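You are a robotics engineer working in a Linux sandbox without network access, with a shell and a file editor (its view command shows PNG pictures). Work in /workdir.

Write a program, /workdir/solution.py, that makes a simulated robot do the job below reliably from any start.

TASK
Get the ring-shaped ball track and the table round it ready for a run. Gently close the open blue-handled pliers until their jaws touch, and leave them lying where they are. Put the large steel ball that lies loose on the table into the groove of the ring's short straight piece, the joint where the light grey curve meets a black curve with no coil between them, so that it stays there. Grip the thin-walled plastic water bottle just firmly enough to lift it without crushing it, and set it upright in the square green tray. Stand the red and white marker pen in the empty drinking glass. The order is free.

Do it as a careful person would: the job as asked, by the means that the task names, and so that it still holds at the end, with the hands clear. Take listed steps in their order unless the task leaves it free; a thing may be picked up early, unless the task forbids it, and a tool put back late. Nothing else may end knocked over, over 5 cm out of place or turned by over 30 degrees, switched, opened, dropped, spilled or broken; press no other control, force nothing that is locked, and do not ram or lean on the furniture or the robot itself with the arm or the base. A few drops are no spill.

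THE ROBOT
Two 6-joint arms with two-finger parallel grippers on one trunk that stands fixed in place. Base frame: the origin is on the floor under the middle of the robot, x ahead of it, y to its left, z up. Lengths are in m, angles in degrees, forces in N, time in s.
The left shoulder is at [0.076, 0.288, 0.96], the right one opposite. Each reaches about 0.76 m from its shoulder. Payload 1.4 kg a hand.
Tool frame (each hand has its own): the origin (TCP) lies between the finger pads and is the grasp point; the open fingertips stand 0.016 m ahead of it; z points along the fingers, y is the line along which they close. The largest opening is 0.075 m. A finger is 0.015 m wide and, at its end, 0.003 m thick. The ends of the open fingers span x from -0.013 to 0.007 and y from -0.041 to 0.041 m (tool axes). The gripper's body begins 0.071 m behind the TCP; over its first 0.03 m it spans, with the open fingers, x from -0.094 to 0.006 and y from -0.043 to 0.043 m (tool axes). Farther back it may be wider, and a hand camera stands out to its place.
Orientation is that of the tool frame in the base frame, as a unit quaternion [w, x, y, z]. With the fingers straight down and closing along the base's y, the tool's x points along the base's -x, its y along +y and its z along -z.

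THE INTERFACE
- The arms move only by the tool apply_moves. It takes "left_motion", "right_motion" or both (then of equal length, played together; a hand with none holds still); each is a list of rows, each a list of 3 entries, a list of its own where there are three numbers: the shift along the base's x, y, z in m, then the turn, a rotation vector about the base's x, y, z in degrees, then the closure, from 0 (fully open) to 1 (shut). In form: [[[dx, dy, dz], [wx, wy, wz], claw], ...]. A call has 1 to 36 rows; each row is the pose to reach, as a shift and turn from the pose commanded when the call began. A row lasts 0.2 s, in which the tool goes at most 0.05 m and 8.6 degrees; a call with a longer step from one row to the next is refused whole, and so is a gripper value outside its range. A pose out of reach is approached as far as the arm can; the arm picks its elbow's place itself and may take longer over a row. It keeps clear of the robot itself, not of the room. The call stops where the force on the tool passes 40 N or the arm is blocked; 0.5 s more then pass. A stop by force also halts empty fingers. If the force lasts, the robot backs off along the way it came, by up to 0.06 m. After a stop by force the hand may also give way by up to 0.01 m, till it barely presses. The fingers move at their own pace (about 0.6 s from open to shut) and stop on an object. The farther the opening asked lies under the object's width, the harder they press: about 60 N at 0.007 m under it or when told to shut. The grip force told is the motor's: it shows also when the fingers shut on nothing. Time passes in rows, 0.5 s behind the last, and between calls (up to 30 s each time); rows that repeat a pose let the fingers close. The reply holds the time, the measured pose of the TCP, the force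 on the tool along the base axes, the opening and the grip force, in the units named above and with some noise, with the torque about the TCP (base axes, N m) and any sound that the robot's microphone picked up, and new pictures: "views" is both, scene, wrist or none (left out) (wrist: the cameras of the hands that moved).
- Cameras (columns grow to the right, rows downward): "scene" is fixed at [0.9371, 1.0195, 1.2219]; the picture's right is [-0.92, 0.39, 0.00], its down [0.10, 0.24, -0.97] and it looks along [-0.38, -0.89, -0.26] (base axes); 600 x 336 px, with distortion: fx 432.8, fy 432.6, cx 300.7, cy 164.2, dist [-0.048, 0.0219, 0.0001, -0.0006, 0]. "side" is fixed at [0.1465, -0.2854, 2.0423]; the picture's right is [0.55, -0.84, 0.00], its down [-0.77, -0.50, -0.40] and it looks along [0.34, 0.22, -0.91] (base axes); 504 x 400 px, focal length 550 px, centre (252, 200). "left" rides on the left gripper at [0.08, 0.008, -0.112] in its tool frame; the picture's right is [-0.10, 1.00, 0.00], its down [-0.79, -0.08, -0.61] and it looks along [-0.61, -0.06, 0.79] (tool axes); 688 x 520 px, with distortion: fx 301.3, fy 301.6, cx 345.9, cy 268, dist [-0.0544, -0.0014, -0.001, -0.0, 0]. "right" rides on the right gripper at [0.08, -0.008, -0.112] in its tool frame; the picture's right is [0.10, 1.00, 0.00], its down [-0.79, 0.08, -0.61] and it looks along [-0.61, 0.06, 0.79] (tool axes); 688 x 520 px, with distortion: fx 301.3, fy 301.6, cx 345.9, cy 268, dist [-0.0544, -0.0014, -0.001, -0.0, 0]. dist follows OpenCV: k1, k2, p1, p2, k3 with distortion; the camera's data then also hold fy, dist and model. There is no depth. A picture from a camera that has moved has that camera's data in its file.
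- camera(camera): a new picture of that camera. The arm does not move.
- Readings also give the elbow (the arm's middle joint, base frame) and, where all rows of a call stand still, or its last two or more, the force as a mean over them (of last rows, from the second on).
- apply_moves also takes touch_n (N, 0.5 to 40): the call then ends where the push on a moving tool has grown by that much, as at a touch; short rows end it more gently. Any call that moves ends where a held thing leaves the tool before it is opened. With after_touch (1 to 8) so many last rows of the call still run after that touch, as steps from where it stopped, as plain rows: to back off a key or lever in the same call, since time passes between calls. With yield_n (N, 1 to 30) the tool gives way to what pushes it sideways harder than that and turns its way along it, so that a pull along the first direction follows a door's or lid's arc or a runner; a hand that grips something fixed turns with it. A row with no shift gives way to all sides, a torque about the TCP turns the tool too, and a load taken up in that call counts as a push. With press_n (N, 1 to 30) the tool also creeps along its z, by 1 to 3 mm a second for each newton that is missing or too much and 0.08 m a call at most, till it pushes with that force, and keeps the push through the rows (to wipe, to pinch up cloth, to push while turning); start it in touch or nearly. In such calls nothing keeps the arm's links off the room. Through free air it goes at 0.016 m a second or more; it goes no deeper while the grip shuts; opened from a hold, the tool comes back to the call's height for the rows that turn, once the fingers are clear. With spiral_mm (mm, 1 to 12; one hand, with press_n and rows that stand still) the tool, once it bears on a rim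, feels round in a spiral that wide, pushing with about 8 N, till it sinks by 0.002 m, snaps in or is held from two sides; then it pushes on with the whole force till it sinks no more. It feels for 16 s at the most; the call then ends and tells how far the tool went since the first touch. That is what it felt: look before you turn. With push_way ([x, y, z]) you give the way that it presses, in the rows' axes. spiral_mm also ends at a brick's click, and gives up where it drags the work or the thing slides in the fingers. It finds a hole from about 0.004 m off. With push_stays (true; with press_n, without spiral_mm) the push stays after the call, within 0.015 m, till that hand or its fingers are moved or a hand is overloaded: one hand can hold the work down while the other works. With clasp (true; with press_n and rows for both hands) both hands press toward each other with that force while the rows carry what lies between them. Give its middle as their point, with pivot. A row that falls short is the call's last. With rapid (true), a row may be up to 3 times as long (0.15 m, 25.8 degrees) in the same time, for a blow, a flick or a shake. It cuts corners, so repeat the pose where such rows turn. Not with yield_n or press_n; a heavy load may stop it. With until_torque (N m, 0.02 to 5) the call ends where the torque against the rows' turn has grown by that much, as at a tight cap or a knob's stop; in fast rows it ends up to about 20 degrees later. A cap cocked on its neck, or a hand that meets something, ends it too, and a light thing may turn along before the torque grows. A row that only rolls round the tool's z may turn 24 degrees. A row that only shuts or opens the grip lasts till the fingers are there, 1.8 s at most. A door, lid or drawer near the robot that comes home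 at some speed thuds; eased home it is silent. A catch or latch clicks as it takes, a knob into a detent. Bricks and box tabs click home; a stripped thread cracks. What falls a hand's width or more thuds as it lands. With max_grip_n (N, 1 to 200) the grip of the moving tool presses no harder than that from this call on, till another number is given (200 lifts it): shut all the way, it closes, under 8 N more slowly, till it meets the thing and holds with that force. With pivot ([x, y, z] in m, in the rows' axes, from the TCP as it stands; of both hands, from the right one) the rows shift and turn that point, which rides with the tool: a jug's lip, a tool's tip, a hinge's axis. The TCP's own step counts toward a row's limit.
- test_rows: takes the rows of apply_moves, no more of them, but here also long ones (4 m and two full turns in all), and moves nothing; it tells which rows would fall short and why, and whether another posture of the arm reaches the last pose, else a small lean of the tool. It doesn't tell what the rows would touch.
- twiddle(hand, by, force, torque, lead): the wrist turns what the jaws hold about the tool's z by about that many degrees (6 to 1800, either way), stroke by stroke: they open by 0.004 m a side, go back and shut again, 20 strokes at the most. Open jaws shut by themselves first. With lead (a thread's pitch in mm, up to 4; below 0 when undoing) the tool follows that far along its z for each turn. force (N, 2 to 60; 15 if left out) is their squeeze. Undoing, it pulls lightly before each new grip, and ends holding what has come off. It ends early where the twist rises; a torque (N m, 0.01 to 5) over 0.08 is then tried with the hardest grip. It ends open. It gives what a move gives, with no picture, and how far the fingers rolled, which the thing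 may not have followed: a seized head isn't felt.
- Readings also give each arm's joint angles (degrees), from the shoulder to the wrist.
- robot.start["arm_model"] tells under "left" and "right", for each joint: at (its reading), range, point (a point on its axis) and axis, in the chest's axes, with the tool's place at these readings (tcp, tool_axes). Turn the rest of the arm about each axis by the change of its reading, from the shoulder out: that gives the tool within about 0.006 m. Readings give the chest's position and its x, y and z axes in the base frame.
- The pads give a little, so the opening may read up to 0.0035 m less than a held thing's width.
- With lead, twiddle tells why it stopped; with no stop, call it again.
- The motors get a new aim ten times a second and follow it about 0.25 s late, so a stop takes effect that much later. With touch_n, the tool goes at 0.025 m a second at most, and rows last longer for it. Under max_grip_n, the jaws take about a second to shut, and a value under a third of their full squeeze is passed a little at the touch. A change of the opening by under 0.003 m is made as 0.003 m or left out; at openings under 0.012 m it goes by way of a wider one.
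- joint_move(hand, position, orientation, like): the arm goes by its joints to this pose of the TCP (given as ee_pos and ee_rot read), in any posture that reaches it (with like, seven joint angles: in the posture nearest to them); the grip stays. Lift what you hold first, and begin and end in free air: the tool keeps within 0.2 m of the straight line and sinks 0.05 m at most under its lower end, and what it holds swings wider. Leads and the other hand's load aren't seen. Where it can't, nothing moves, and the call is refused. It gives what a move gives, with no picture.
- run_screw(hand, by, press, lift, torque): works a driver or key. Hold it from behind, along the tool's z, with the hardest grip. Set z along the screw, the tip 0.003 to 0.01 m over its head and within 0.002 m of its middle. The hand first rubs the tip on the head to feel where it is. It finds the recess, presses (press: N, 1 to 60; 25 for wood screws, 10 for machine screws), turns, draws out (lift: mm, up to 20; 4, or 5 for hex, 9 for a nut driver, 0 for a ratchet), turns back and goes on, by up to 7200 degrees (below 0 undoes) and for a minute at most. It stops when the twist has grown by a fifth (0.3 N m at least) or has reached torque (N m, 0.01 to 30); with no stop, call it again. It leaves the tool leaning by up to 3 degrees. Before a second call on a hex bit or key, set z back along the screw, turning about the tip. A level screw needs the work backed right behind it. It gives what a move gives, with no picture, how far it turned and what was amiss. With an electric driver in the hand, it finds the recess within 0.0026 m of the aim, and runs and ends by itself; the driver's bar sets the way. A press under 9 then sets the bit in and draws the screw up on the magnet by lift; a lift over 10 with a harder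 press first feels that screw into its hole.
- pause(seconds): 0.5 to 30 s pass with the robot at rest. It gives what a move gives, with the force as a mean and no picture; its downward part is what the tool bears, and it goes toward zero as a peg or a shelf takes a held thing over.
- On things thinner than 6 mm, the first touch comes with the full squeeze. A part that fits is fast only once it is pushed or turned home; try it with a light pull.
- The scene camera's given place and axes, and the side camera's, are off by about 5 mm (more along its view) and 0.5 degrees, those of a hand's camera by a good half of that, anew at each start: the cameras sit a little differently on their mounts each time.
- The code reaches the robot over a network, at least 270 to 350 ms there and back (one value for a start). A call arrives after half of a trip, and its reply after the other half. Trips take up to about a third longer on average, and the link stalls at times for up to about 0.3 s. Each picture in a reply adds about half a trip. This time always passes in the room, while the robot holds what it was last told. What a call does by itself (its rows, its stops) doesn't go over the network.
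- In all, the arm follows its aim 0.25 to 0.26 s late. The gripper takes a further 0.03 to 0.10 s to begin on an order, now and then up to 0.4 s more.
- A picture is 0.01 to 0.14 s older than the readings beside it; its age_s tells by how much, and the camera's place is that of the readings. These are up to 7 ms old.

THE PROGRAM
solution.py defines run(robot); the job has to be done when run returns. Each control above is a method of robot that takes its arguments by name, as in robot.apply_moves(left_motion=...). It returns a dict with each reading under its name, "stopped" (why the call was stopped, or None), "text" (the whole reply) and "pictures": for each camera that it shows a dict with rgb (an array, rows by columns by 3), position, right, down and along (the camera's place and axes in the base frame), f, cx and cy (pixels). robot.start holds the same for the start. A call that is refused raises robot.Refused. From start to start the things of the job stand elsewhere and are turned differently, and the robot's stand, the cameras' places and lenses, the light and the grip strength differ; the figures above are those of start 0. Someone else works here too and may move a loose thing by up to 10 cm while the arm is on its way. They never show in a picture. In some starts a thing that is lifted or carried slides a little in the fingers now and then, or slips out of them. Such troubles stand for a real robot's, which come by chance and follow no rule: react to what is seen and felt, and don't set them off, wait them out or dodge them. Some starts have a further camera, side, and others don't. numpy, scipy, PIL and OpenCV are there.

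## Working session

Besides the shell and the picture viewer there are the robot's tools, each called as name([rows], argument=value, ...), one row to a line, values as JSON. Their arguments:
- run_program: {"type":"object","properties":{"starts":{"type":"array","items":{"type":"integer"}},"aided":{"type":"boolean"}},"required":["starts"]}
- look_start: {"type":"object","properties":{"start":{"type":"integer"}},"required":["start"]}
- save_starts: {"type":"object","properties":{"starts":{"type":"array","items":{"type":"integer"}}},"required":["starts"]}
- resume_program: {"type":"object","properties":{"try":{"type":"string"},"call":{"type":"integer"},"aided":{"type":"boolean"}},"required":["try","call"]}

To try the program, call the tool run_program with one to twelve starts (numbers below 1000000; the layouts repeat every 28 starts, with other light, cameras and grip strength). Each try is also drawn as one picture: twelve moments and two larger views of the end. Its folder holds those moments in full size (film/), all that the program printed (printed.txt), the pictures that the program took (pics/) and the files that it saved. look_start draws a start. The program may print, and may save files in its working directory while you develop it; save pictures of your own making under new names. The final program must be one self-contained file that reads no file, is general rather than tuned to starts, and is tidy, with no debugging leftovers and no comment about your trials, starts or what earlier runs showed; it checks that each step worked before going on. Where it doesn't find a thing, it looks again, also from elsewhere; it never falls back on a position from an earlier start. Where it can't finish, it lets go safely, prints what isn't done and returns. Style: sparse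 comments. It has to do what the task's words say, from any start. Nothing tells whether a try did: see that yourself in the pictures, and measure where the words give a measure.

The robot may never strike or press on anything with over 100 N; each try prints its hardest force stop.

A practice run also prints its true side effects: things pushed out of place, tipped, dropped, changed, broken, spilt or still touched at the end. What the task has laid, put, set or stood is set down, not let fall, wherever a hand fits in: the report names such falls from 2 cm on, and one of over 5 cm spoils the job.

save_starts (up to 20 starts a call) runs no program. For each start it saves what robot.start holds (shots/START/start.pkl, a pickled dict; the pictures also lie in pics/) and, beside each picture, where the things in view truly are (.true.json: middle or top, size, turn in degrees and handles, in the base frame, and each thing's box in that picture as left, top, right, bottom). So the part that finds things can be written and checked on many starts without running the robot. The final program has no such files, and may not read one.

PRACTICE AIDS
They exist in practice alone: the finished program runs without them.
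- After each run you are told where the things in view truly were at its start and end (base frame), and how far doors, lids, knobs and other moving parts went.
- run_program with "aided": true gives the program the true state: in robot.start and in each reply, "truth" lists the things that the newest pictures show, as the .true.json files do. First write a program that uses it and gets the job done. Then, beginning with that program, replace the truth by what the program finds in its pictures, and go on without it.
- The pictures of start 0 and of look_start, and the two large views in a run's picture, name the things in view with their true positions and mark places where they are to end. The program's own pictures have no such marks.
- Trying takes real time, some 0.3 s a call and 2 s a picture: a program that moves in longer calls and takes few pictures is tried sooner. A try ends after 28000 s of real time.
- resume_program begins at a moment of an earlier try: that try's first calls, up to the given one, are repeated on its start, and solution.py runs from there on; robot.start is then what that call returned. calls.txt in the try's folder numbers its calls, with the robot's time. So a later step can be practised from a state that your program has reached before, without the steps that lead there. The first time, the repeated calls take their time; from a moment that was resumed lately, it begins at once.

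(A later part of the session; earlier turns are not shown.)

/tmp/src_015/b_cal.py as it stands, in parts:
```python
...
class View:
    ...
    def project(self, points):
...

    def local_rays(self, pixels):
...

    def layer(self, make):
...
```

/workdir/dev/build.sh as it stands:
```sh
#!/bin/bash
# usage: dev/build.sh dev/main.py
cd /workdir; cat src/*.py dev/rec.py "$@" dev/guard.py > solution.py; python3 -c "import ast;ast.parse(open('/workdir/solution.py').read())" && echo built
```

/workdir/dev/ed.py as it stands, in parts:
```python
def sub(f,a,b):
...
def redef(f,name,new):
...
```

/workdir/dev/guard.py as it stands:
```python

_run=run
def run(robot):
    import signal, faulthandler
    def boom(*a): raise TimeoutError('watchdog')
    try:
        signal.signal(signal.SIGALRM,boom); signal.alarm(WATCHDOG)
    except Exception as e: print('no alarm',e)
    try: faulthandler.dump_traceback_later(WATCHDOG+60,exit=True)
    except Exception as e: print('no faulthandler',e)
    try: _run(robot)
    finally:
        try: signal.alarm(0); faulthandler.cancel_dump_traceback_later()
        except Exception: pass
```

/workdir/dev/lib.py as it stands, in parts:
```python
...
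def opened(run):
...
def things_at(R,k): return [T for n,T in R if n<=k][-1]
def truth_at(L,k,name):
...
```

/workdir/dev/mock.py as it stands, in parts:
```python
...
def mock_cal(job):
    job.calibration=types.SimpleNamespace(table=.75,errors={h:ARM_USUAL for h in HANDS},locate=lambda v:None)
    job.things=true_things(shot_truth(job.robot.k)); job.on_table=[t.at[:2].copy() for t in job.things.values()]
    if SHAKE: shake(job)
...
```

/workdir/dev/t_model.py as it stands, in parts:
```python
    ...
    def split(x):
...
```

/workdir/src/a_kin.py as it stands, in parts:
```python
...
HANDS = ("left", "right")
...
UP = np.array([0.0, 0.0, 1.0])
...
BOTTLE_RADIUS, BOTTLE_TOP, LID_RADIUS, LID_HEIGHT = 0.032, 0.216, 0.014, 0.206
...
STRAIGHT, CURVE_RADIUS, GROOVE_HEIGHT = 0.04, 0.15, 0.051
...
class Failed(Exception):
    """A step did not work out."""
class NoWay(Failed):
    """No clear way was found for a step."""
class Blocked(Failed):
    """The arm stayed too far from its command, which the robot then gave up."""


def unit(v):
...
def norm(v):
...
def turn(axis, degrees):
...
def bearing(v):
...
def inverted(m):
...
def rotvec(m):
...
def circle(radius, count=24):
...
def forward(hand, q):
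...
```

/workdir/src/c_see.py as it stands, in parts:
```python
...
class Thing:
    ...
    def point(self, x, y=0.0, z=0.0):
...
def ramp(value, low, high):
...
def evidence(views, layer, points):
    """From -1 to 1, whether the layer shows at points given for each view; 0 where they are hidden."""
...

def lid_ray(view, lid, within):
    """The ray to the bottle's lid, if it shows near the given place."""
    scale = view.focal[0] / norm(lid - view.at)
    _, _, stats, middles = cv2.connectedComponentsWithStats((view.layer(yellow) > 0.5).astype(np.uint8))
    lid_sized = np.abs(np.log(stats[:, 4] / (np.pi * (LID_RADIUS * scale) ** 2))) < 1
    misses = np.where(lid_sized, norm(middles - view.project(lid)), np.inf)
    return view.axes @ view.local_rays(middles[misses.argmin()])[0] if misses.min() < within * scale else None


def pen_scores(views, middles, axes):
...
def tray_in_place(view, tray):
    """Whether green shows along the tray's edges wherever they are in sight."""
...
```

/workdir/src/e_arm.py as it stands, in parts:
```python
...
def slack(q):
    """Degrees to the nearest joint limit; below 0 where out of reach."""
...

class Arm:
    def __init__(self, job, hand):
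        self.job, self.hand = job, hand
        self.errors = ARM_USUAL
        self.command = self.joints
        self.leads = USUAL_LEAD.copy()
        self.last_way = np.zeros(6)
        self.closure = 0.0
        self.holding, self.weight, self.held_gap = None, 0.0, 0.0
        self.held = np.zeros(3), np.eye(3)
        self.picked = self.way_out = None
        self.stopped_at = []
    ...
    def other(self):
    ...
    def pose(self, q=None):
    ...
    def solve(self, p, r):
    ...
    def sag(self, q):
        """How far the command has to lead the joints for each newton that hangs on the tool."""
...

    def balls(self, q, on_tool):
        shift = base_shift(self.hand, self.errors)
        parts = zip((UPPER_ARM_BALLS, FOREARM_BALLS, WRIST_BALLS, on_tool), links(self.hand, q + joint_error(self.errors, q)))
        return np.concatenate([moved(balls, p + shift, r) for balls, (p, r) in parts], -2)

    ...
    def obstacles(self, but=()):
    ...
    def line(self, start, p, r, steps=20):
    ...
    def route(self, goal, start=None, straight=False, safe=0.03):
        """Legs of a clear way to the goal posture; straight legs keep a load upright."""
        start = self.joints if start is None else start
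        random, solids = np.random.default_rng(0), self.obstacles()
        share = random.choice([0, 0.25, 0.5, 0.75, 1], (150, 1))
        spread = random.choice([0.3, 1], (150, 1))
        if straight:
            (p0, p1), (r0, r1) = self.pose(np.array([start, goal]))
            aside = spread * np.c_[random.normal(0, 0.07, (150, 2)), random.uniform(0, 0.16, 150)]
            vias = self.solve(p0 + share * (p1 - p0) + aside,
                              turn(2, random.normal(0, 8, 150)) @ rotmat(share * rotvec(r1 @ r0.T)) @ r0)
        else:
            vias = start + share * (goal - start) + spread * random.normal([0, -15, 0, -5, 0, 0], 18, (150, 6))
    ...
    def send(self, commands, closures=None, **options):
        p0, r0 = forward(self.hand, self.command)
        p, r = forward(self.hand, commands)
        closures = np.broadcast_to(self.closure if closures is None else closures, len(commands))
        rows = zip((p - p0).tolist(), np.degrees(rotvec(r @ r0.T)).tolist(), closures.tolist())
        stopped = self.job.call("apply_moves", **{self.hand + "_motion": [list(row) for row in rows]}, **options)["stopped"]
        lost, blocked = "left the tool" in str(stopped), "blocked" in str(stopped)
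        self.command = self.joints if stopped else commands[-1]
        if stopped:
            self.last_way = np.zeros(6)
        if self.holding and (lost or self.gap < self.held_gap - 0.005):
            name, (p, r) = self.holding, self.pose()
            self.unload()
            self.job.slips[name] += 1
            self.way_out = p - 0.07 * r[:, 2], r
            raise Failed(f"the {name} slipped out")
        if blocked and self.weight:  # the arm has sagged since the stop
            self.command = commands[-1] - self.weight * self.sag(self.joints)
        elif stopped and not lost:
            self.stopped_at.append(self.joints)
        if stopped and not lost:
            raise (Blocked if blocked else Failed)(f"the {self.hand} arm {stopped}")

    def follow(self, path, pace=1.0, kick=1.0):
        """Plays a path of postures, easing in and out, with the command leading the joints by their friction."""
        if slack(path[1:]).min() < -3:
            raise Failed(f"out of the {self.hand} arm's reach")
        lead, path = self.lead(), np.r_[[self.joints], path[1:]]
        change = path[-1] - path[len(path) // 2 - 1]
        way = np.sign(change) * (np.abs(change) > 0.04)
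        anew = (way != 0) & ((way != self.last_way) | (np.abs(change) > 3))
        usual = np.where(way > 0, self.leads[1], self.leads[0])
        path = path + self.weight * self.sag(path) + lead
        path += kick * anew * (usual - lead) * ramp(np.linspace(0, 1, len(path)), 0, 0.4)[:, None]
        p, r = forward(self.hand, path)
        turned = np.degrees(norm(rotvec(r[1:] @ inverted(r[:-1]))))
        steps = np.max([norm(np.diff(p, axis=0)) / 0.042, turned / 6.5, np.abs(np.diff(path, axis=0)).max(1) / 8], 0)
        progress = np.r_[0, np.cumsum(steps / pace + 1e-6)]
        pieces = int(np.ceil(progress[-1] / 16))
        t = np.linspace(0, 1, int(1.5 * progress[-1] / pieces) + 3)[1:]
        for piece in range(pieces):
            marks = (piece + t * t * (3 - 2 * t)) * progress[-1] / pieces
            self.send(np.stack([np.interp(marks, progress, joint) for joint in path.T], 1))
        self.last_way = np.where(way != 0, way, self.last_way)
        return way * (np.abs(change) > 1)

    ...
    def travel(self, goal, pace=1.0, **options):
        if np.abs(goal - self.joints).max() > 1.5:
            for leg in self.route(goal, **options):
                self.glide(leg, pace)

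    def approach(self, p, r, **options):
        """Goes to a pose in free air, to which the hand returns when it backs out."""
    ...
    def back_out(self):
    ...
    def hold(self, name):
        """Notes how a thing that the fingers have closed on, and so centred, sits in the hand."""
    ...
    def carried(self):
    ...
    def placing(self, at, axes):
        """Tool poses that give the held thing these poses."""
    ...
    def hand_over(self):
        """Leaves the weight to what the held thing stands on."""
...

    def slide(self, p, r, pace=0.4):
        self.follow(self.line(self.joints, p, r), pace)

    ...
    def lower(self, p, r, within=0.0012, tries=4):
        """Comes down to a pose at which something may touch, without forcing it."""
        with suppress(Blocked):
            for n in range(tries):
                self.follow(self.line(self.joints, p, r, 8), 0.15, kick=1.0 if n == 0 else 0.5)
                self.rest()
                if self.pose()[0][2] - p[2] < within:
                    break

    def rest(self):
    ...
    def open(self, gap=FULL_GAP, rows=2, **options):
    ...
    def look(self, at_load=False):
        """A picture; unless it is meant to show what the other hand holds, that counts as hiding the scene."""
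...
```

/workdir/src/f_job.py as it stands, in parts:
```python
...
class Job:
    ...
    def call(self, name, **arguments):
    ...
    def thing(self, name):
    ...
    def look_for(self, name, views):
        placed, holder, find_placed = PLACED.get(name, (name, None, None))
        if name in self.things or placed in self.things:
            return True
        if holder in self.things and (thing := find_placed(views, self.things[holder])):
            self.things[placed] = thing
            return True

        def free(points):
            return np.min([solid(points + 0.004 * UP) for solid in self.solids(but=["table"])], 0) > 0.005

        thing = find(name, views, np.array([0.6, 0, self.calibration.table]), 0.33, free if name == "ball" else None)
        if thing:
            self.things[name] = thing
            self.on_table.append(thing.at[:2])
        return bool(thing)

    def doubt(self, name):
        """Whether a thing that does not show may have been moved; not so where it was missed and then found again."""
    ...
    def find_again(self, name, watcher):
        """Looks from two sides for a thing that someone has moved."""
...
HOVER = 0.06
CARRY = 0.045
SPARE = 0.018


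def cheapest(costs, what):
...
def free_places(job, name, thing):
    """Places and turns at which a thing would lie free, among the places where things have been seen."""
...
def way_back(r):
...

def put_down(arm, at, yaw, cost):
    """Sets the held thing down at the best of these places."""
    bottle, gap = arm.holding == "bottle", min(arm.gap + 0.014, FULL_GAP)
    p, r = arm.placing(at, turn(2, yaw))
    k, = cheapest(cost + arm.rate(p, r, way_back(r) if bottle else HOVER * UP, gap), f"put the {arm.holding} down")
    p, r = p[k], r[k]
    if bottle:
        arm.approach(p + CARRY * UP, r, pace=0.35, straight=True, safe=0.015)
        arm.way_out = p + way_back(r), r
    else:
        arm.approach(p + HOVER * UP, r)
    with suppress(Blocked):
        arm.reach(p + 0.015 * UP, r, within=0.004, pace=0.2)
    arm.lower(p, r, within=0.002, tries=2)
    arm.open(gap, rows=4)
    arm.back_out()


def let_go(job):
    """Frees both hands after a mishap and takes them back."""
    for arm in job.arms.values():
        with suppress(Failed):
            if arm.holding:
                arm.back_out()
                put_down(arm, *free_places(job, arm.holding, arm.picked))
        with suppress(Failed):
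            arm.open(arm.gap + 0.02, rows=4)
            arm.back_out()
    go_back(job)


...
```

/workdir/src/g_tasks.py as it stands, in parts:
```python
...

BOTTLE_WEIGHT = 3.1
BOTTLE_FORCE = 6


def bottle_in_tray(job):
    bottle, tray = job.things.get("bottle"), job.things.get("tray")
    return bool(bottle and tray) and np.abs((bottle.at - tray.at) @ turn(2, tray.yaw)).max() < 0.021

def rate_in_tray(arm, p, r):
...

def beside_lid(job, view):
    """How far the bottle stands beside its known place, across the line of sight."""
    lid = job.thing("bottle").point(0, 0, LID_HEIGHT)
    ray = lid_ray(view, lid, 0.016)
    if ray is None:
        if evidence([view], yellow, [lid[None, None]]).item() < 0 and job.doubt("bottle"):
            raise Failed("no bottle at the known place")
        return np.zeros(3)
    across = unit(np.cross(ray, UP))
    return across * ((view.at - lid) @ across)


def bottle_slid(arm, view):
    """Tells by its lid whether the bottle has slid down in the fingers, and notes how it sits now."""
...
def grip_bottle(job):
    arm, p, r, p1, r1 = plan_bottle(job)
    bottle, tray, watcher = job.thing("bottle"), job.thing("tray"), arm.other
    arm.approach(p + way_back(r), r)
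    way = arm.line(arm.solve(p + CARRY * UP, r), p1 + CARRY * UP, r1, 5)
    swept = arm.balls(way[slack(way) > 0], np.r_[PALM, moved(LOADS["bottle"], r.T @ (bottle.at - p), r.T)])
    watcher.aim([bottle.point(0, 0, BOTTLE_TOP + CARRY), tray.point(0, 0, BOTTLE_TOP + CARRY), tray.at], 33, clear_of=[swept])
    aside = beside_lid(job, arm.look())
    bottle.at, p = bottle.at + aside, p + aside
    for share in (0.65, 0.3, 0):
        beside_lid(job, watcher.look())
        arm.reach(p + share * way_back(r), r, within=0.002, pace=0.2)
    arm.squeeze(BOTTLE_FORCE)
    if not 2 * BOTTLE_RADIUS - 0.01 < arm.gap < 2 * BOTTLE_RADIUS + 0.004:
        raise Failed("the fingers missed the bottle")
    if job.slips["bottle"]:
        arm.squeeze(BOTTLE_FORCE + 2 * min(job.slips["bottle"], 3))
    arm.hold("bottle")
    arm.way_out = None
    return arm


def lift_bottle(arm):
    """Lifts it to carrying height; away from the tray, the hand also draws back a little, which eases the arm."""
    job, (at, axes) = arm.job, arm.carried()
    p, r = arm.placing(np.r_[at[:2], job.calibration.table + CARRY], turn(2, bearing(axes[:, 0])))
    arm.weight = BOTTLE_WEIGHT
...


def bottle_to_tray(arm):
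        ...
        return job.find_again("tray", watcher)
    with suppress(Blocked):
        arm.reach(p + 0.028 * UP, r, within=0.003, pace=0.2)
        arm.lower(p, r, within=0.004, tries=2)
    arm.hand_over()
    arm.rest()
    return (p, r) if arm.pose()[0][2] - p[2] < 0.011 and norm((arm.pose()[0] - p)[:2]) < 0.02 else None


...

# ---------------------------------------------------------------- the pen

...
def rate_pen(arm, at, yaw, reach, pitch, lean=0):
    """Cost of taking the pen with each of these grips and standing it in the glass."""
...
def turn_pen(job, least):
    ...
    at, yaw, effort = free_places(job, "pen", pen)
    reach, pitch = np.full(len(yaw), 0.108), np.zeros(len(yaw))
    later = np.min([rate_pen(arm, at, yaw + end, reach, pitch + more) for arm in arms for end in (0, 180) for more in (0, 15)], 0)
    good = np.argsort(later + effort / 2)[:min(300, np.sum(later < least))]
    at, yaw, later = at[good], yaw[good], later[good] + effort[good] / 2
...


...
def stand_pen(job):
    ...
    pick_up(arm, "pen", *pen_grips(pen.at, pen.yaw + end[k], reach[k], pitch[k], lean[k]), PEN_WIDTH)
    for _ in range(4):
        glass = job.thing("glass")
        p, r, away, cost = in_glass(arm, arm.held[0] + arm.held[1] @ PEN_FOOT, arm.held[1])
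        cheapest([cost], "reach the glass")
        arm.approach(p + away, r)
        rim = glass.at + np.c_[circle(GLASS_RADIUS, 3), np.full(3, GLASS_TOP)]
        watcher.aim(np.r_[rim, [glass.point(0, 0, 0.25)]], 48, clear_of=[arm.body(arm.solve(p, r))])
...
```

View /tmp/a.png

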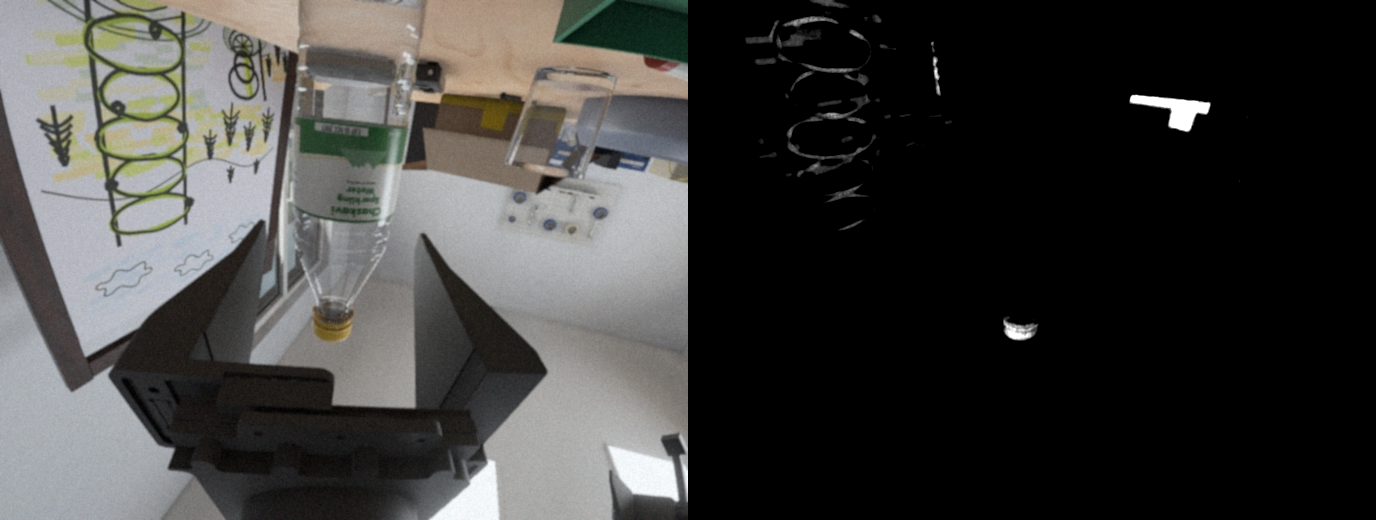

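```bash
cd /workdir; cp -r src /tmp/src_018; cat dev/ed.py; cat > /tmp/e1.py <<'E'
exec(open('/workdir/dev/ed.py').read())
redef('c_see.py','lid_ray','''def lid_ray(view, lid, within):
    """The ray to the bottle's lid, if it shows near the given place; from below, it is a mere crescent."""
    scale = view.focal[0] / norm(lid - view.at)
    mask = cv2.morphologyEx((view.layer(yellow) > 0.4).astype(np.uint8), cv2.MORPH_CLOSE, np.ones((5, 5), np.uint8))
    _, _, stats, middles = cv2.connectedComponentsWithStats(mask)
    sizes = stats[:, cv2.CC_STAT_AREA] / (np.pi * (LID_RADIUS * scale) ** 2)
    sizes *= (sizes < 2.7) & (norm(middles - view.project(lid)) < within * scale)
    return view.axes @ view.local_rays(middles[sizes.argmax()])[0] if sizes.max() > 0.15 else None
''')
sub('a_kin.py','"""The arm stayed too far from its command, which the robot then gave up."""','"""The loaded arm stayed too far from its command, which the robot then gave up."""')
sub('e_arm.py','''

class Arm:
''','''

def eased(hand, path, pace=1.0, rows=None):
    """The path as lists of rows, one for each call, that start and end slowly; in one call if rows is given."""
    p, r = forward(hand, path)
    turned = np.degrees(norm(rotvec(r[1:] @ inverted(r[:-1]))))
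    steps = np.max([norm(np.diff(p, axis=0)) / 0.042, turned / 6.5, np.abs(np.diff(path, axis=0)).max(1) / 8], 0)
    progress = np.r_[0, np.cumsum(steps / pace + 1e-6)]
    calls = 1 if rows else int(np.ceil(progress[-1] / 16))
    t = np.linspace(0, 1, (rows or int(1.5 * progress[-1] / calls) + 2) + 1)[1:]
    marks = (np.arange(calls)[:, None] + t * t * (3 - 2 * t)) * progress[-1] / calls
    return np.stack([np.interp(marks, progress, joint) for joint in path.T], -1)


class Arm:
''')
sub('e_arm.py','''    def balls(self, q, on_tool):''','''    def friction(self, change):
        return np.where(change > 0, self.leads[1], self.leads[0])

    def balls(self, q, on_tool):''')
sub('e_arm.py','''        if blocked and self.weight:  # the arm has sagged since the stop
            self.command = commands[-1] - self.weight * self.sag(self.joints)
        elif stopped and not lost:
            self.stopped_at.append(self.joints)
        if stopped and not lost:
            raise (Blocked if blocked else Failed)(f"the {self.hand} arm {stopped}")
''','''        if blocked and self.weight:  # the arm has sagged since the stop
            self.command = commands[-1] - self.weight * self.sag(self.joints) - self.friction(commands[-1] - commands[0])
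            raise Blocked(f"the {self.hand} arm {stopped}")
        arrived = blocked and norm(forward(self.hand, self.joints)[0] - p[-1]) < 0.03
        if stopped and not lost and not arrived:
            self.stopped_at.append(self.joints)
            raise Failed(f"the {self.hand} arm {stopped}")
''')
sub('e_arm.py','''        usual = np.where(way > 0, self.leads[1], self.leads[0])
        path = path + self.weight * self.sag(path) + lead
        path += kick * anew * (usual - lead) * ramp(np.linspace(0, 1, len(path)), 0, 0.4)[:, None]
        p, r = forward(self.hand, path)
        turned = np.degrees(norm(rotvec(r[1:] @ inverted(r[:-1]))))
        steps = np.max([norm(np.diff(p, axis=0)) / 0.042, turned / 6.5, np.abs(np.diff(path, axis=0)).max(1) / 8], 0)
        progress = np.r_[0, np.cumsum(steps / pace + 1e-6)]
        pieces = int(np.ceil(progress[-1] / 16))
        t = np.linspace(0, 1, int(1.5 * progress[-1] / pieces) + 3)[1:]
        for piece in range(pieces):
            marks = (piece + t * t * (3 - 2 * t)) * progress[-1] / pieces
            self.send(np.stack([np.interp(marks, progress, joint) for joint in path.T], 1))
''','''        path = path + self.weight * self.sag(path) + lead
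        path += kick * anew * (self.friction(way) - lead) * ramp(np.linspace(0, 1, len(path)), 0, 0.4)[:, None]
        for commands in eased(self.hand, path, pace):
            self.send(commands)
''')
sub('e_arm.py','''    def slide(self, p, r, pace=0.4):''','''    def hop(self, start, p, r, height, weight):
        """Lifts a load from the start pose, carries it over and leaves its weight to the ground, all in one call."""
        lifted, over = self.solve(start[0] + height * UP, start[1]), self.solve(p + height * UP, r)
        legs = self.route(over, start=lifted, straight=True, safe=0.015)
        path = np.concatenate([[self.joints, lifted]] + [leg[1:] for leg in legs] + [self.line(over, p, r, 4)[1:]])
        commands = path[1:] + self.friction(np.diff(path, axis=0))
        commands = np.r_[[self.command], commands + weight * self.sag(path[1:]), commands[-1:]]
        self.weight, self.last_way = 0.0, np.zeros(6)
        self.send(eased(self.hand, commands, rows=36)[0])

    def slide(self, p, r, pace=0.4):''')
sub('e_arm.py','''        with suppress(Blocked):
            for n in range(tries):
                self.follow(self.line(self.joints, p, r, 8), 0.15, kick=1.0 if n == 0 else 0.5)
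                self.rest()
                if self.pose()[0][2] - p[2] < within:
                    break
''','''        for n in range(tries):
            self.follow(self.line(self.joints, p, r, 8), 0.15, kick=1.0 if n == 0 else 0.5)
            self.rest()
            if self.pose()[0][2] - p[2] < within:
                break
''')
sub('f_job.py','''            self.on_table.append(thing.at[:2])''','''            outline = circle(CURVE_RADIUS, 12) + [0, CURVE_RADIUS + STRAIGHT / 2] if name == "ring" else [(0, 0)]
            self.on_table += [thing.point(*point)[:2] for point in outline]''')
sub('f_job.py','''CARRY = 0.045
SPARE = 0.018
''','''CARRY = 0.045
SPARE = 0.018
BOTTLE_WEIGHT = 3.1
''')
sub('f_job.py','''def put_down(arm, at, yaw, cost):''','''def standing_pose(arm):
    """The hand's pose if the held bottle stood upright on the table below it."""
    at, axes = arm.carried()
    return arm.placing(np.r_[at[:2], arm.job.calibration.table], turn(2, bearing(axes[:, 0])))


def put_down(arm, at, yaw, cost):''')
sub('f_job.py','''        arm.approach(p + CARRY * UP, r, pace=0.35, straight=True, safe=0.015)
        arm.way_out = p + way_back(r), r
    else:
        arm.approach(p + HOVER * UP, r)
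    with suppress(Blocked):
        arm.reach(p + 0.015 * UP, r, within=0.004, pace=0.2)
    arm.lower(p, r, within=0.002, tries=2)
''','''        arm.hop(standing_pose(arm), p, r, CARRY, BOTTLE_WEIGHT)
        arm.way_out = p + way_back(r), r
    else:
        arm.approach(p + HOVER * UP, r)
        arm.reach(p + 0.015 * UP, r, within=0.004, pace=0.2)
        arm.lower(p, r, within=0.002, tries=2)
''')
sub('f_job.py','''        with suppress(Failed):
            if arm.holding:
                arm.back_out()
                put_down(arm, *free_places(job, arm.holding, arm.picked))
''','''        for _ in range(4):
            with suppress(Failed):
                if arm.holding:
                    arm.back_out()
                    put_down(arm, *free_places(job, arm.holding, arm.picked))
''')
sub('g_tasks.py','''BOTTLE_WEIGHT = 3.1
BOTTLE_FORCE = 6
''','''BOTTLE_FORCE = 6
# Under the load, the hand flexes outward by about this much, which its motors do not read.
BOTTLE_FLEX = 0.008
# The robot gives up a command if a call ends with the hand farther than about this from it.
MOST_TRAIL = 0.075
''')
redef('g_tasks.py','beside_lid','''def bottle_shift(job, views):
    """How far the bottle stands from its known place, by where the rays to its lid meet; the first view counts most."""
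    lid = job.thing("bottle").point(0, 0, LID_HEIGHT)
    firmness, pull = 0.01 * np.eye(3), np.zeros(3)
    for view, weight in zip(views, (1, 0.2)):
        ray = lid_ray(view, lid, 0.018)
        if ray is not None:
            across = weight * (np.eye(3) - np.outer(ray, ray))
            firmness, pull = firmness + across, pull + across @ (view.at - lid)
        elif evidence([view], yellow, [lid[None, None]]).item() < 0 and job.doubt("bottle"):
            raise Failed("no bottle at the known place")
    return np.linalg.solve(firmness, pull) * [1, 1, 0]
''')
sub('g_tasks.py','''    aside = beside_lid(job, arm.look())
    bottle.at, p = bottle.at + aside, p + aside
    for share in (0.65, 0.3, 0):
        beside_lid(job, watcher.look())
        arm.reach(p + share * way_back(r), r, within=0.002, pace=0.2)
''','''    shift = bottle_shift(job, [arm.look(), watcher.look()])
    bottle.at, p = bottle.at + shift, p + shift
    for share in (0.65, 0.3):
        arm.reach(p + share * way_back(r), r, within=0.002, pace=0.2)
        bottle_shift(job, [watcher.look()])
    arm.reach(p, r, within=0.002, pace=0.2)
''')
sub('g_tasks.py','''    arm.hold("bottle")
    arm.way_out = None
''','''    arm.hold("bottle")
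    arm.held[0][2] += BOTTLE_FLEX
    arm.way_out = None
''')
s=open('/workdir/src/g_tasks.py').read()
a=s.index('def lift_bottle'); b=s.index('# ---------------------------------------------------------------- the pen')
s=s[:a]+'''def pose_in_tray(arm):
    p, r = arm.placing(arm.job.thing("tray").point(0, 0, 0.002), turn(2, np.arange(-180, 180, 5)))
    k, = cheapest(rate_in_tray(arm, p, r) + norm(r[..., 2] - arm.pose()[1][:, 2]) / 2, "reach the tray")
    return p[k], r[k]


def tray_moved(job, watcher, view):
    if tray_in_place(view, job.thing("tray")) or not job.doubt("tray"):
        return False
    job.find_again("tray", watcher)
    return True


def carry_watched(arm):
    """Brings the bottle down into the tray, looking at both on the way; returns the pose aimed at, if it got that far."""
    job, watcher, (p, r) = arm.job, arm.other, standing_pose(arm)
    arm.weight = BOTTLE_WEIGHT
    if p[2] + CARRY - arm.pose()[0][2] > 0.01:  # drawing back a little eases a stretched arm
        arm.slide(p + CARRY * UP + 0.25 * way_back(r) * (norm(arm.carried()[0] - job.thing("tray").at) > 0.07), r, 0.2)
    if bottle_slid(arm, watcher.look()):
        return None
    p, r = pose_in_tray(arm)
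    arm.travel(arm.solve(p + CARRY * UP, r), pace=0.35, straight=True, safe=0.015)
    view = watcher.look()
    if bottle_slid(arm, view) or tray_moved(job, watcher, view):
        return None
    arm.reach(p + 0.028 * UP, r, within=0.003, pace=0.2)
    arm.lower(p, r, within=0.004, tries=2)
    arm.hand_over()
    return p, r


def carry_at_once(arm):
    view = arm.other.look()
    bottle_slid(arm, view)
    tray_moved(arm.job, arm.other, view)
    p, r = pose_in_tray(arm)
    arm.hop(standing_pose(arm), p, r, CARRY, BOTTLE_WEIGHT)
    return p, r


def move_bottle(job):
    arm = grip_bottle(job)
    trail = norm(forward(arm.hand, arm.joints + BOTTLE_WEIGHT * arm.sag(arm.joints))[0] - arm.pose()[0])
    carry = carry_watched if trail < MOST_TRAIL else carry_at_once
    for _ in range(6):
        try:
            aim = carry(arm)
        except Blocked:
            aim, carry = None, carry_at_once
        arm.rest()
        if aim and arm.pose()[0][2] - aim[0][2] < 0.011 and norm((arm.pose()[0] - aim[0])[:2]) < 0.02:
            break
    else:
        raise Failed("the bottle does not come to stand in the tray")
    arm.open(rows=4)
    arm.rest()
    arm.slide(arm.pose()[0] + way_back(aim[1]), aim[1], 0.3)


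'''+s[b:]
open('/workdir/src/g_tasks.py','w').write(s)
sub('g_tasks.py','''    reach, pitch = np.full(len(yaw), 0.108), np.zeros(len(yaw))
    later = np.min([rate_pen(arm, at, yaw + end, reach, pitch + more) for arm in arms for end in (0, 180) for more in (0, 15)], 0)
''','''    each = np.ones(len(yaw))
    later = np.min([rate_pen(arm, at, yaw + end, reach * each, pitch * each) for arm in arms for end in (0, 180)
                    for reach, pitch in ((0.108, 15), (0.108, 0), (0.12, -10), (0.12, -20))], 0)
''')
E
python3 /tmp/e1.py; sed -i 's/^beside_lid=.*/bottle_shift=lambda j,v: np.zeros(3)/; s/job.on_table=\[t.at\[:2\].copy() for t in job.things.values()\]/job.on_table=[t.at[:2].copy() for t in job.things.values()]+[job.things["ring"].point(*p)[:2] for p in circle(.15,12)+[0,.17]]/' dev/mock.py; cat dev/truth.py
```

```text
def sub(f,a,b):
    p='/workdir/src/'+f; s=open(p).read(); assert s.count(a)==1,(f,s.count(a),a[:60]); open(p,'w').write(s.replace(a,b))
def redef(f,name,new):
    import re
    p='/workdir/src/'+f; s=open(p).read(); m=re.search(r'^( *)def '+name+r'\(',s,re.M); ind=m.group(1)
    e=re.compile(r'\n+(?= {0,%d}\S)'%len(ind)).search(s,s.index('\n',m.end())); end=e.start() if e else len(s.rstrip())
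    open(p,'w').write(s[:m.start()]+new.strip('\n')+s[end:])
def shot_truth(n):
    T={}
    for f in sorted(glob.glob(f'/workdir/shots/{n}/pics/*.true.json')):
        for t in json.load(open(f))['things']: T.setdefault(t['name']+('_top' if 'top' in t else ''),t)
    return T
def true_things(T,table=.75):
    def xy(n,k): return np.r_[T[n][k][:2],table]
    out={}
    def put(name,f):
        try: out[name]=f()
        except KeyError: pass
    put('ring',lambda:Thing(xy('straight track groove_top','top'),T['straight track groove_top']['yaw']))
    put('tray',lambda:Thing(xy('pin tray_top','top'),T['pin tray_top']['yaw']))
    put('bottle',lambda:Thing(xy('water bottle','centre')))
    put('glass',lambda:Thing(xy('rinsing glass','centre')))
    put('pen',lambda:Thing(xy('marker pen','centre'),T['marker pen']['yaw']))
    put('pliers',lambda:Thing(xy('pliers handle','pivot'),-32.5,opening=T['pliers handle']['now']))
    put('ball',lambda:Thing(xy('large steel ball','centre')))
    return out
```

```bash
cd /workdir; cat > /tmp/e2.py <<'E'
exec(open('/workdir/dev/ed.py').read())
redef('f_job.py','standing_pose','''def lifted_pose(arm):
    """The hand's pose with the bottle at carrying height; outside the tray, it draws back a little to ease the arm."""
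    job, (at, axes) = arm.job, arm.carried()
    p, r = arm.placing(np.r_[at[:2], job.calibration.table + CARRY], turn(2, bearing(axes[:, 0])))
    return p + 0.25 * way_back(r) * (norm(at - job.thing("tray").at) > 0.07), r
''')
sub('f_job.py','arm.hop(standing_pose(arm), p, r, CARRY, BOTTLE_WEIGHT)','arm.hop(arm.solve(*lifted_pose(arm)), p, r, CARRY, BOTTLE_WEIGHT)')
sub('g_tasks.py','arm.hop(standing_pose(arm), p, r, CARRY, BOTTLE_WEIGHT)','arm.hop(arm.solve(*lifted_pose(arm)), p, r, CARRY, BOTTLE_WEIGHT)')
sub('g_tasks.py','''arm.other, standing_pose(arm)
    arm.weight = BOTTLE_WEIGHT
    if p[2] + CARRY - arm.pose()[0][2] > 0.01:  # drawing back a little eases a stretched arm
        arm.slide(p + CARRY * UP + 0.25 * way_back(r) * (norm(arm.carried()[0] - job.thing("tray").at) > 0.07), r, 0.2)
''','''arm.other, lifted_pose(arm)
    arm.weight = BOTTLE_WEIGHT
    if p[2] - arm.pose()[0][2] > 0.01:
        arm.slide(p, r, 0.2)
''')
sub('e_arm.py','''    def hop(self, start, p, r, height, weight):
        """Lifts a load from the start pose, carries it over and leaves its weight to the ground, all in one call."""
        lifted, over = self.solve(start[0] + height * UP, start[1]), self.solve(p + height * UP, r)
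''','''    def hop(self, lifted, p, r, height, weight):
        """Lifts a load, carries it over, brings it down and leaves its weight to the ground, all in one call."""
        over = self.solve(p + height * UP, r)
''')
sub('e_arm.py','''        random, solids = np.random.default_rng(0), self.obstacles()
''','''        if min(slack(start), slack(goal)) < -3:
            raise NoWay(f"out of the {self.hand} arm's reach")
        random, solids = np.random.default_rng(0), self.obstacles()
''')
sub('e_arm.py','if np.abs(goal - self.joints).max() > 1.5:','if not np.allclose(goal, self.joints, 0, 1.5):')
E
python3 /tmp/e2.py; export OMP_NUM_THREADS=1; python3 - <<'E'
exec(open('/workdir/dev/lib.py').read())
import types
for run in '018_start133 018_start128 018_start119 018_start129 018_start123 018_start130 018_start140 018_start115 015_start122 015_start126'.split():
    V,notes,R,L=opened(run)
    sq=[k for k,d in enumerate(L) if d['tag']=='move_bottle' and 'max_grip_n' in d['args']]; sq=[k for k in sq if k>sq[-1]-4]; T=things_at(R,sq[0])
    h=next(x for x in HANDS if x+'_motion' in L[sq[0]]['args'])
    own=[v for k,v in V.items() if v.hand==h and k<sq[0]][-1]; w=[v for k,v in V.items() if v.hand!=h and k>own.k][0]
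    job=types.SimpleNamespace(reading=L[sq[-1]],thing=lambda n:T[n],doubt=lambda n:print('doubt')); arm=Arm(job,h); arm.errors=own.errors
    trail = norm(forward(arm.hand, arm.joints + BOTTLE_WEIGHT * arm.sag(arm.joints))[0] - arm.pose()[0])
    sh=bottle_shift(job,[own,w]); a=unit(arm.pose()[1][:,2]*[1,1,0]); A=np.array([a,np.cross(UP,a)])
    print(run,'trail %.0f'%(trail*1e3),'shift',np.round(A@sh*1e3,1),'err',np.round(A@(T['bottle'].at+sh-truth_at(L,own.k,'water bottle')['centre'])*1e3))
E
(python3 dev/mock.py $(seq 0 13) > /tmp/m1.txt 2>&1 &) ; python3 dev/mock.py $(seq 14 27) > /tmp/m2.txt 2>&1; sleep 20; cat /tmp/m1.txt /tmp/m2.txt
```

```text
018_start133 trail 67 shift [ 2.8 -0.7] err [-2.  2.]
018_start128 trail 49 shift [-0.3  6.5] err [-4.  3.]
018_start119 trail 42 shift [-4.9  4.5] err [ 1. -2.]
018_start129 trail 42 shift [ 0.1 -3.1] err [ 1. -1.]
018_start123 trail 47 shift [-4.9  0.8] err [ 1. -1.]
018_start130 trail 49 shift [-6.2  1.9] err [-1. -1.]
018_start140 trail 38 shift [-5.9  0.5] err [ 2. -4.]
018_start115 trail 75 shift [-6.7  0.1] err [-3.  7.]
015_start122 trail 23 shift [-6.1  5.9] err [-4. -1.]
015_start126 trail 50 shift [-4.5  3.5] err [3. 2.]
0 close_plier r0.7 0s | seat_ball l1.9 1s | move_bottle 0.6 0.0 2s | stand_pen l5.5 2.8 2s | stand_pen l2.2 1.2 1s | all done calls 152
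1 close_plier r0.0 0s | seat_ball l1.5 2s | move_bottle 0.6 0.0 3s | stand_pen r1.0 0.5 6s | all done calls 117
2 close_plier r0.0 0s | seat_ball l0.8 3s | move_bottle 0.6 0.0 4s | stand_pen r1.2 0.1 6s | all done calls 129
3 close_plier r0.8 0s | seat_ball l2.7 1s | move_bottle 4.2 0.1 2s | stand_pen r2.8 1.3 6s | stand_pen l0.5 0.1 4s | all done calls 141
4 close_plier r0.8 0s | seat_ball l2.3 2s | move_bottle 1.6 0.0 4s | stand_pen r0.7 0.1 5s | all done calls 123
5 close_plier l0.3 0s | seat_ball l1.0 2s | move_bottle 1.2 0.0 3s | stand_pen r2.1 0.1 6s | all done calls 117
6 close_plier r0.8 0s | seat_ball l2.8 2s | move_bottle 1.3 0.0 2s | stand_pen r2.0 0.1 5s | all done calls 122
7 close_plier l0.3 0s | seat_ball l1.0 3s | move_bottle 1.6 0.1 4s | stand_pen l1.4 0.1 4s | all done calls 124
8 close_plier l0.3 0s | seat_ball l1.0 2s | move_bottle 1.1 0.0 6s | stand_pen r0.2 0.1 6s | all done calls 120
9 close_plier r0.0 0s | seat_ball l0.7 2s | move_bottle 0.6 0.0 3s | stand_pen r0.7 0.1 5s | all done calls 121
10 close_plier r0.0 0s | seat_ball l1.8 3s | move_bottle 1.1 0.0 6s | stand_pen l1.9 0.1 7s | all done calls 123
11 close_plier r0.7 0s | seat_ball l1.9 2s | move_bottle 1.2 0.1 3s | stand_pen r4.0 2.5 4s | stand_pen l2.2 1.5 1s | all done calls 154
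12 close_plier r0.8 0s | seat_ball l3.0 1s | move_bottle 0.7 0.0 3s | stand_pen r0.4 0.2 5s | all done calls 124
13 close_plier r0.7 0s | seat_ball l1.9 2s | move_bottle 0.9 0.0 2s | stand_pen r0.7 0.4 5s | all done calls 122
14 close_plier l0.3 0s | seat_ball l1.3 1s | move_bottle 0.6 0.0 2s | stand_pen l1.2 0.2 4s | all done calls 118
15 close_plier l0.3 0s | seat_ball l1.5 4s | move_bottle 0.6 0.0 5s | stand_pen l1.4 0.1 5s | all done calls 119
16 close_plier l0.4 0s | seat_ball l2.6 2s | move_bottle 3.5 0.1 7s | stand_pen l1.1 0.1 6s | all done calls 117
17 close_plier r0.7 0s | seat_ball l1.7 2s | move_bottle 4.0 0.1 2s | stand_pen r2.6 0.6 4s | all done calls 124
18 close_plier r0.7 0s | seat_ball l1.9 2s | move_bottle 1.1 0.0 3s | stand_pen l4.7 3.0 4s | stand_pen l2.6 2.0 2s | all done calls 149
19 close_plier r0.0 0s | seat_ball l1.9 2s | move_bottle 1.3 0.0 2s | stand_pen r0.3 0.1 7s | all done calls 117
20 close_plier l0.7 0s | seat_ball l2.2 2s | move_bottle 1.3 0.0 4s | stand_pen l2.3 0.7 11s | stand_pen l0.3 0.1 6s | all done calls 149
21 close_plier r0.7 0s | seat_ball l2.2 2s | move_bottle 6.4 0.4 1s | stand_pen l2.0 0.1 6s | all done calls 117
22 close_plier r0.1 0s | seat_ball l2.3 1s | move_bottle 2.3 0.0 2s | stand_pen r2.4 0.7 8s | all done calls 118
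23 close_plier r0.2 0s | seat_ball l2.1 2s | move_bottle 3.6 0.1 2s | stand_pen r2.2 1.1 6s | stand_pen r0.7 0.1 3s | all done calls 145
24 close_plier r0.0 0s | seat_ball l2.0 2s | move_bottle 1.4 0.1 2s | stand_pen l2.2 0.1 6s | all done calls 114
25 close_plier r0.8 0s | seat_ball l2.9 1s | move_bottle 0.9 0.0 3s | stand_pen r2.6 0.7 5s | all done calls 122
26 close_plier r0.1 0s | seat_ball l2.0 3s | move_bottle 1.1 0.0 3s | stand_pen l1.2 0.1 7s | all done calls 117
27 close_plier r0.7 0s | seat_ball l2.9 2s | move_bottle 1.3 0.0 3s | stand_pen l2.0 0.1 6s | all done calls 121
```

```bash
cd /workdir; sed -i 's/^WATCHDOG=.*/WATCHDOG=4200/' dev/y5.py; dev/build.sh dev/y5.py
```

```text
built
```

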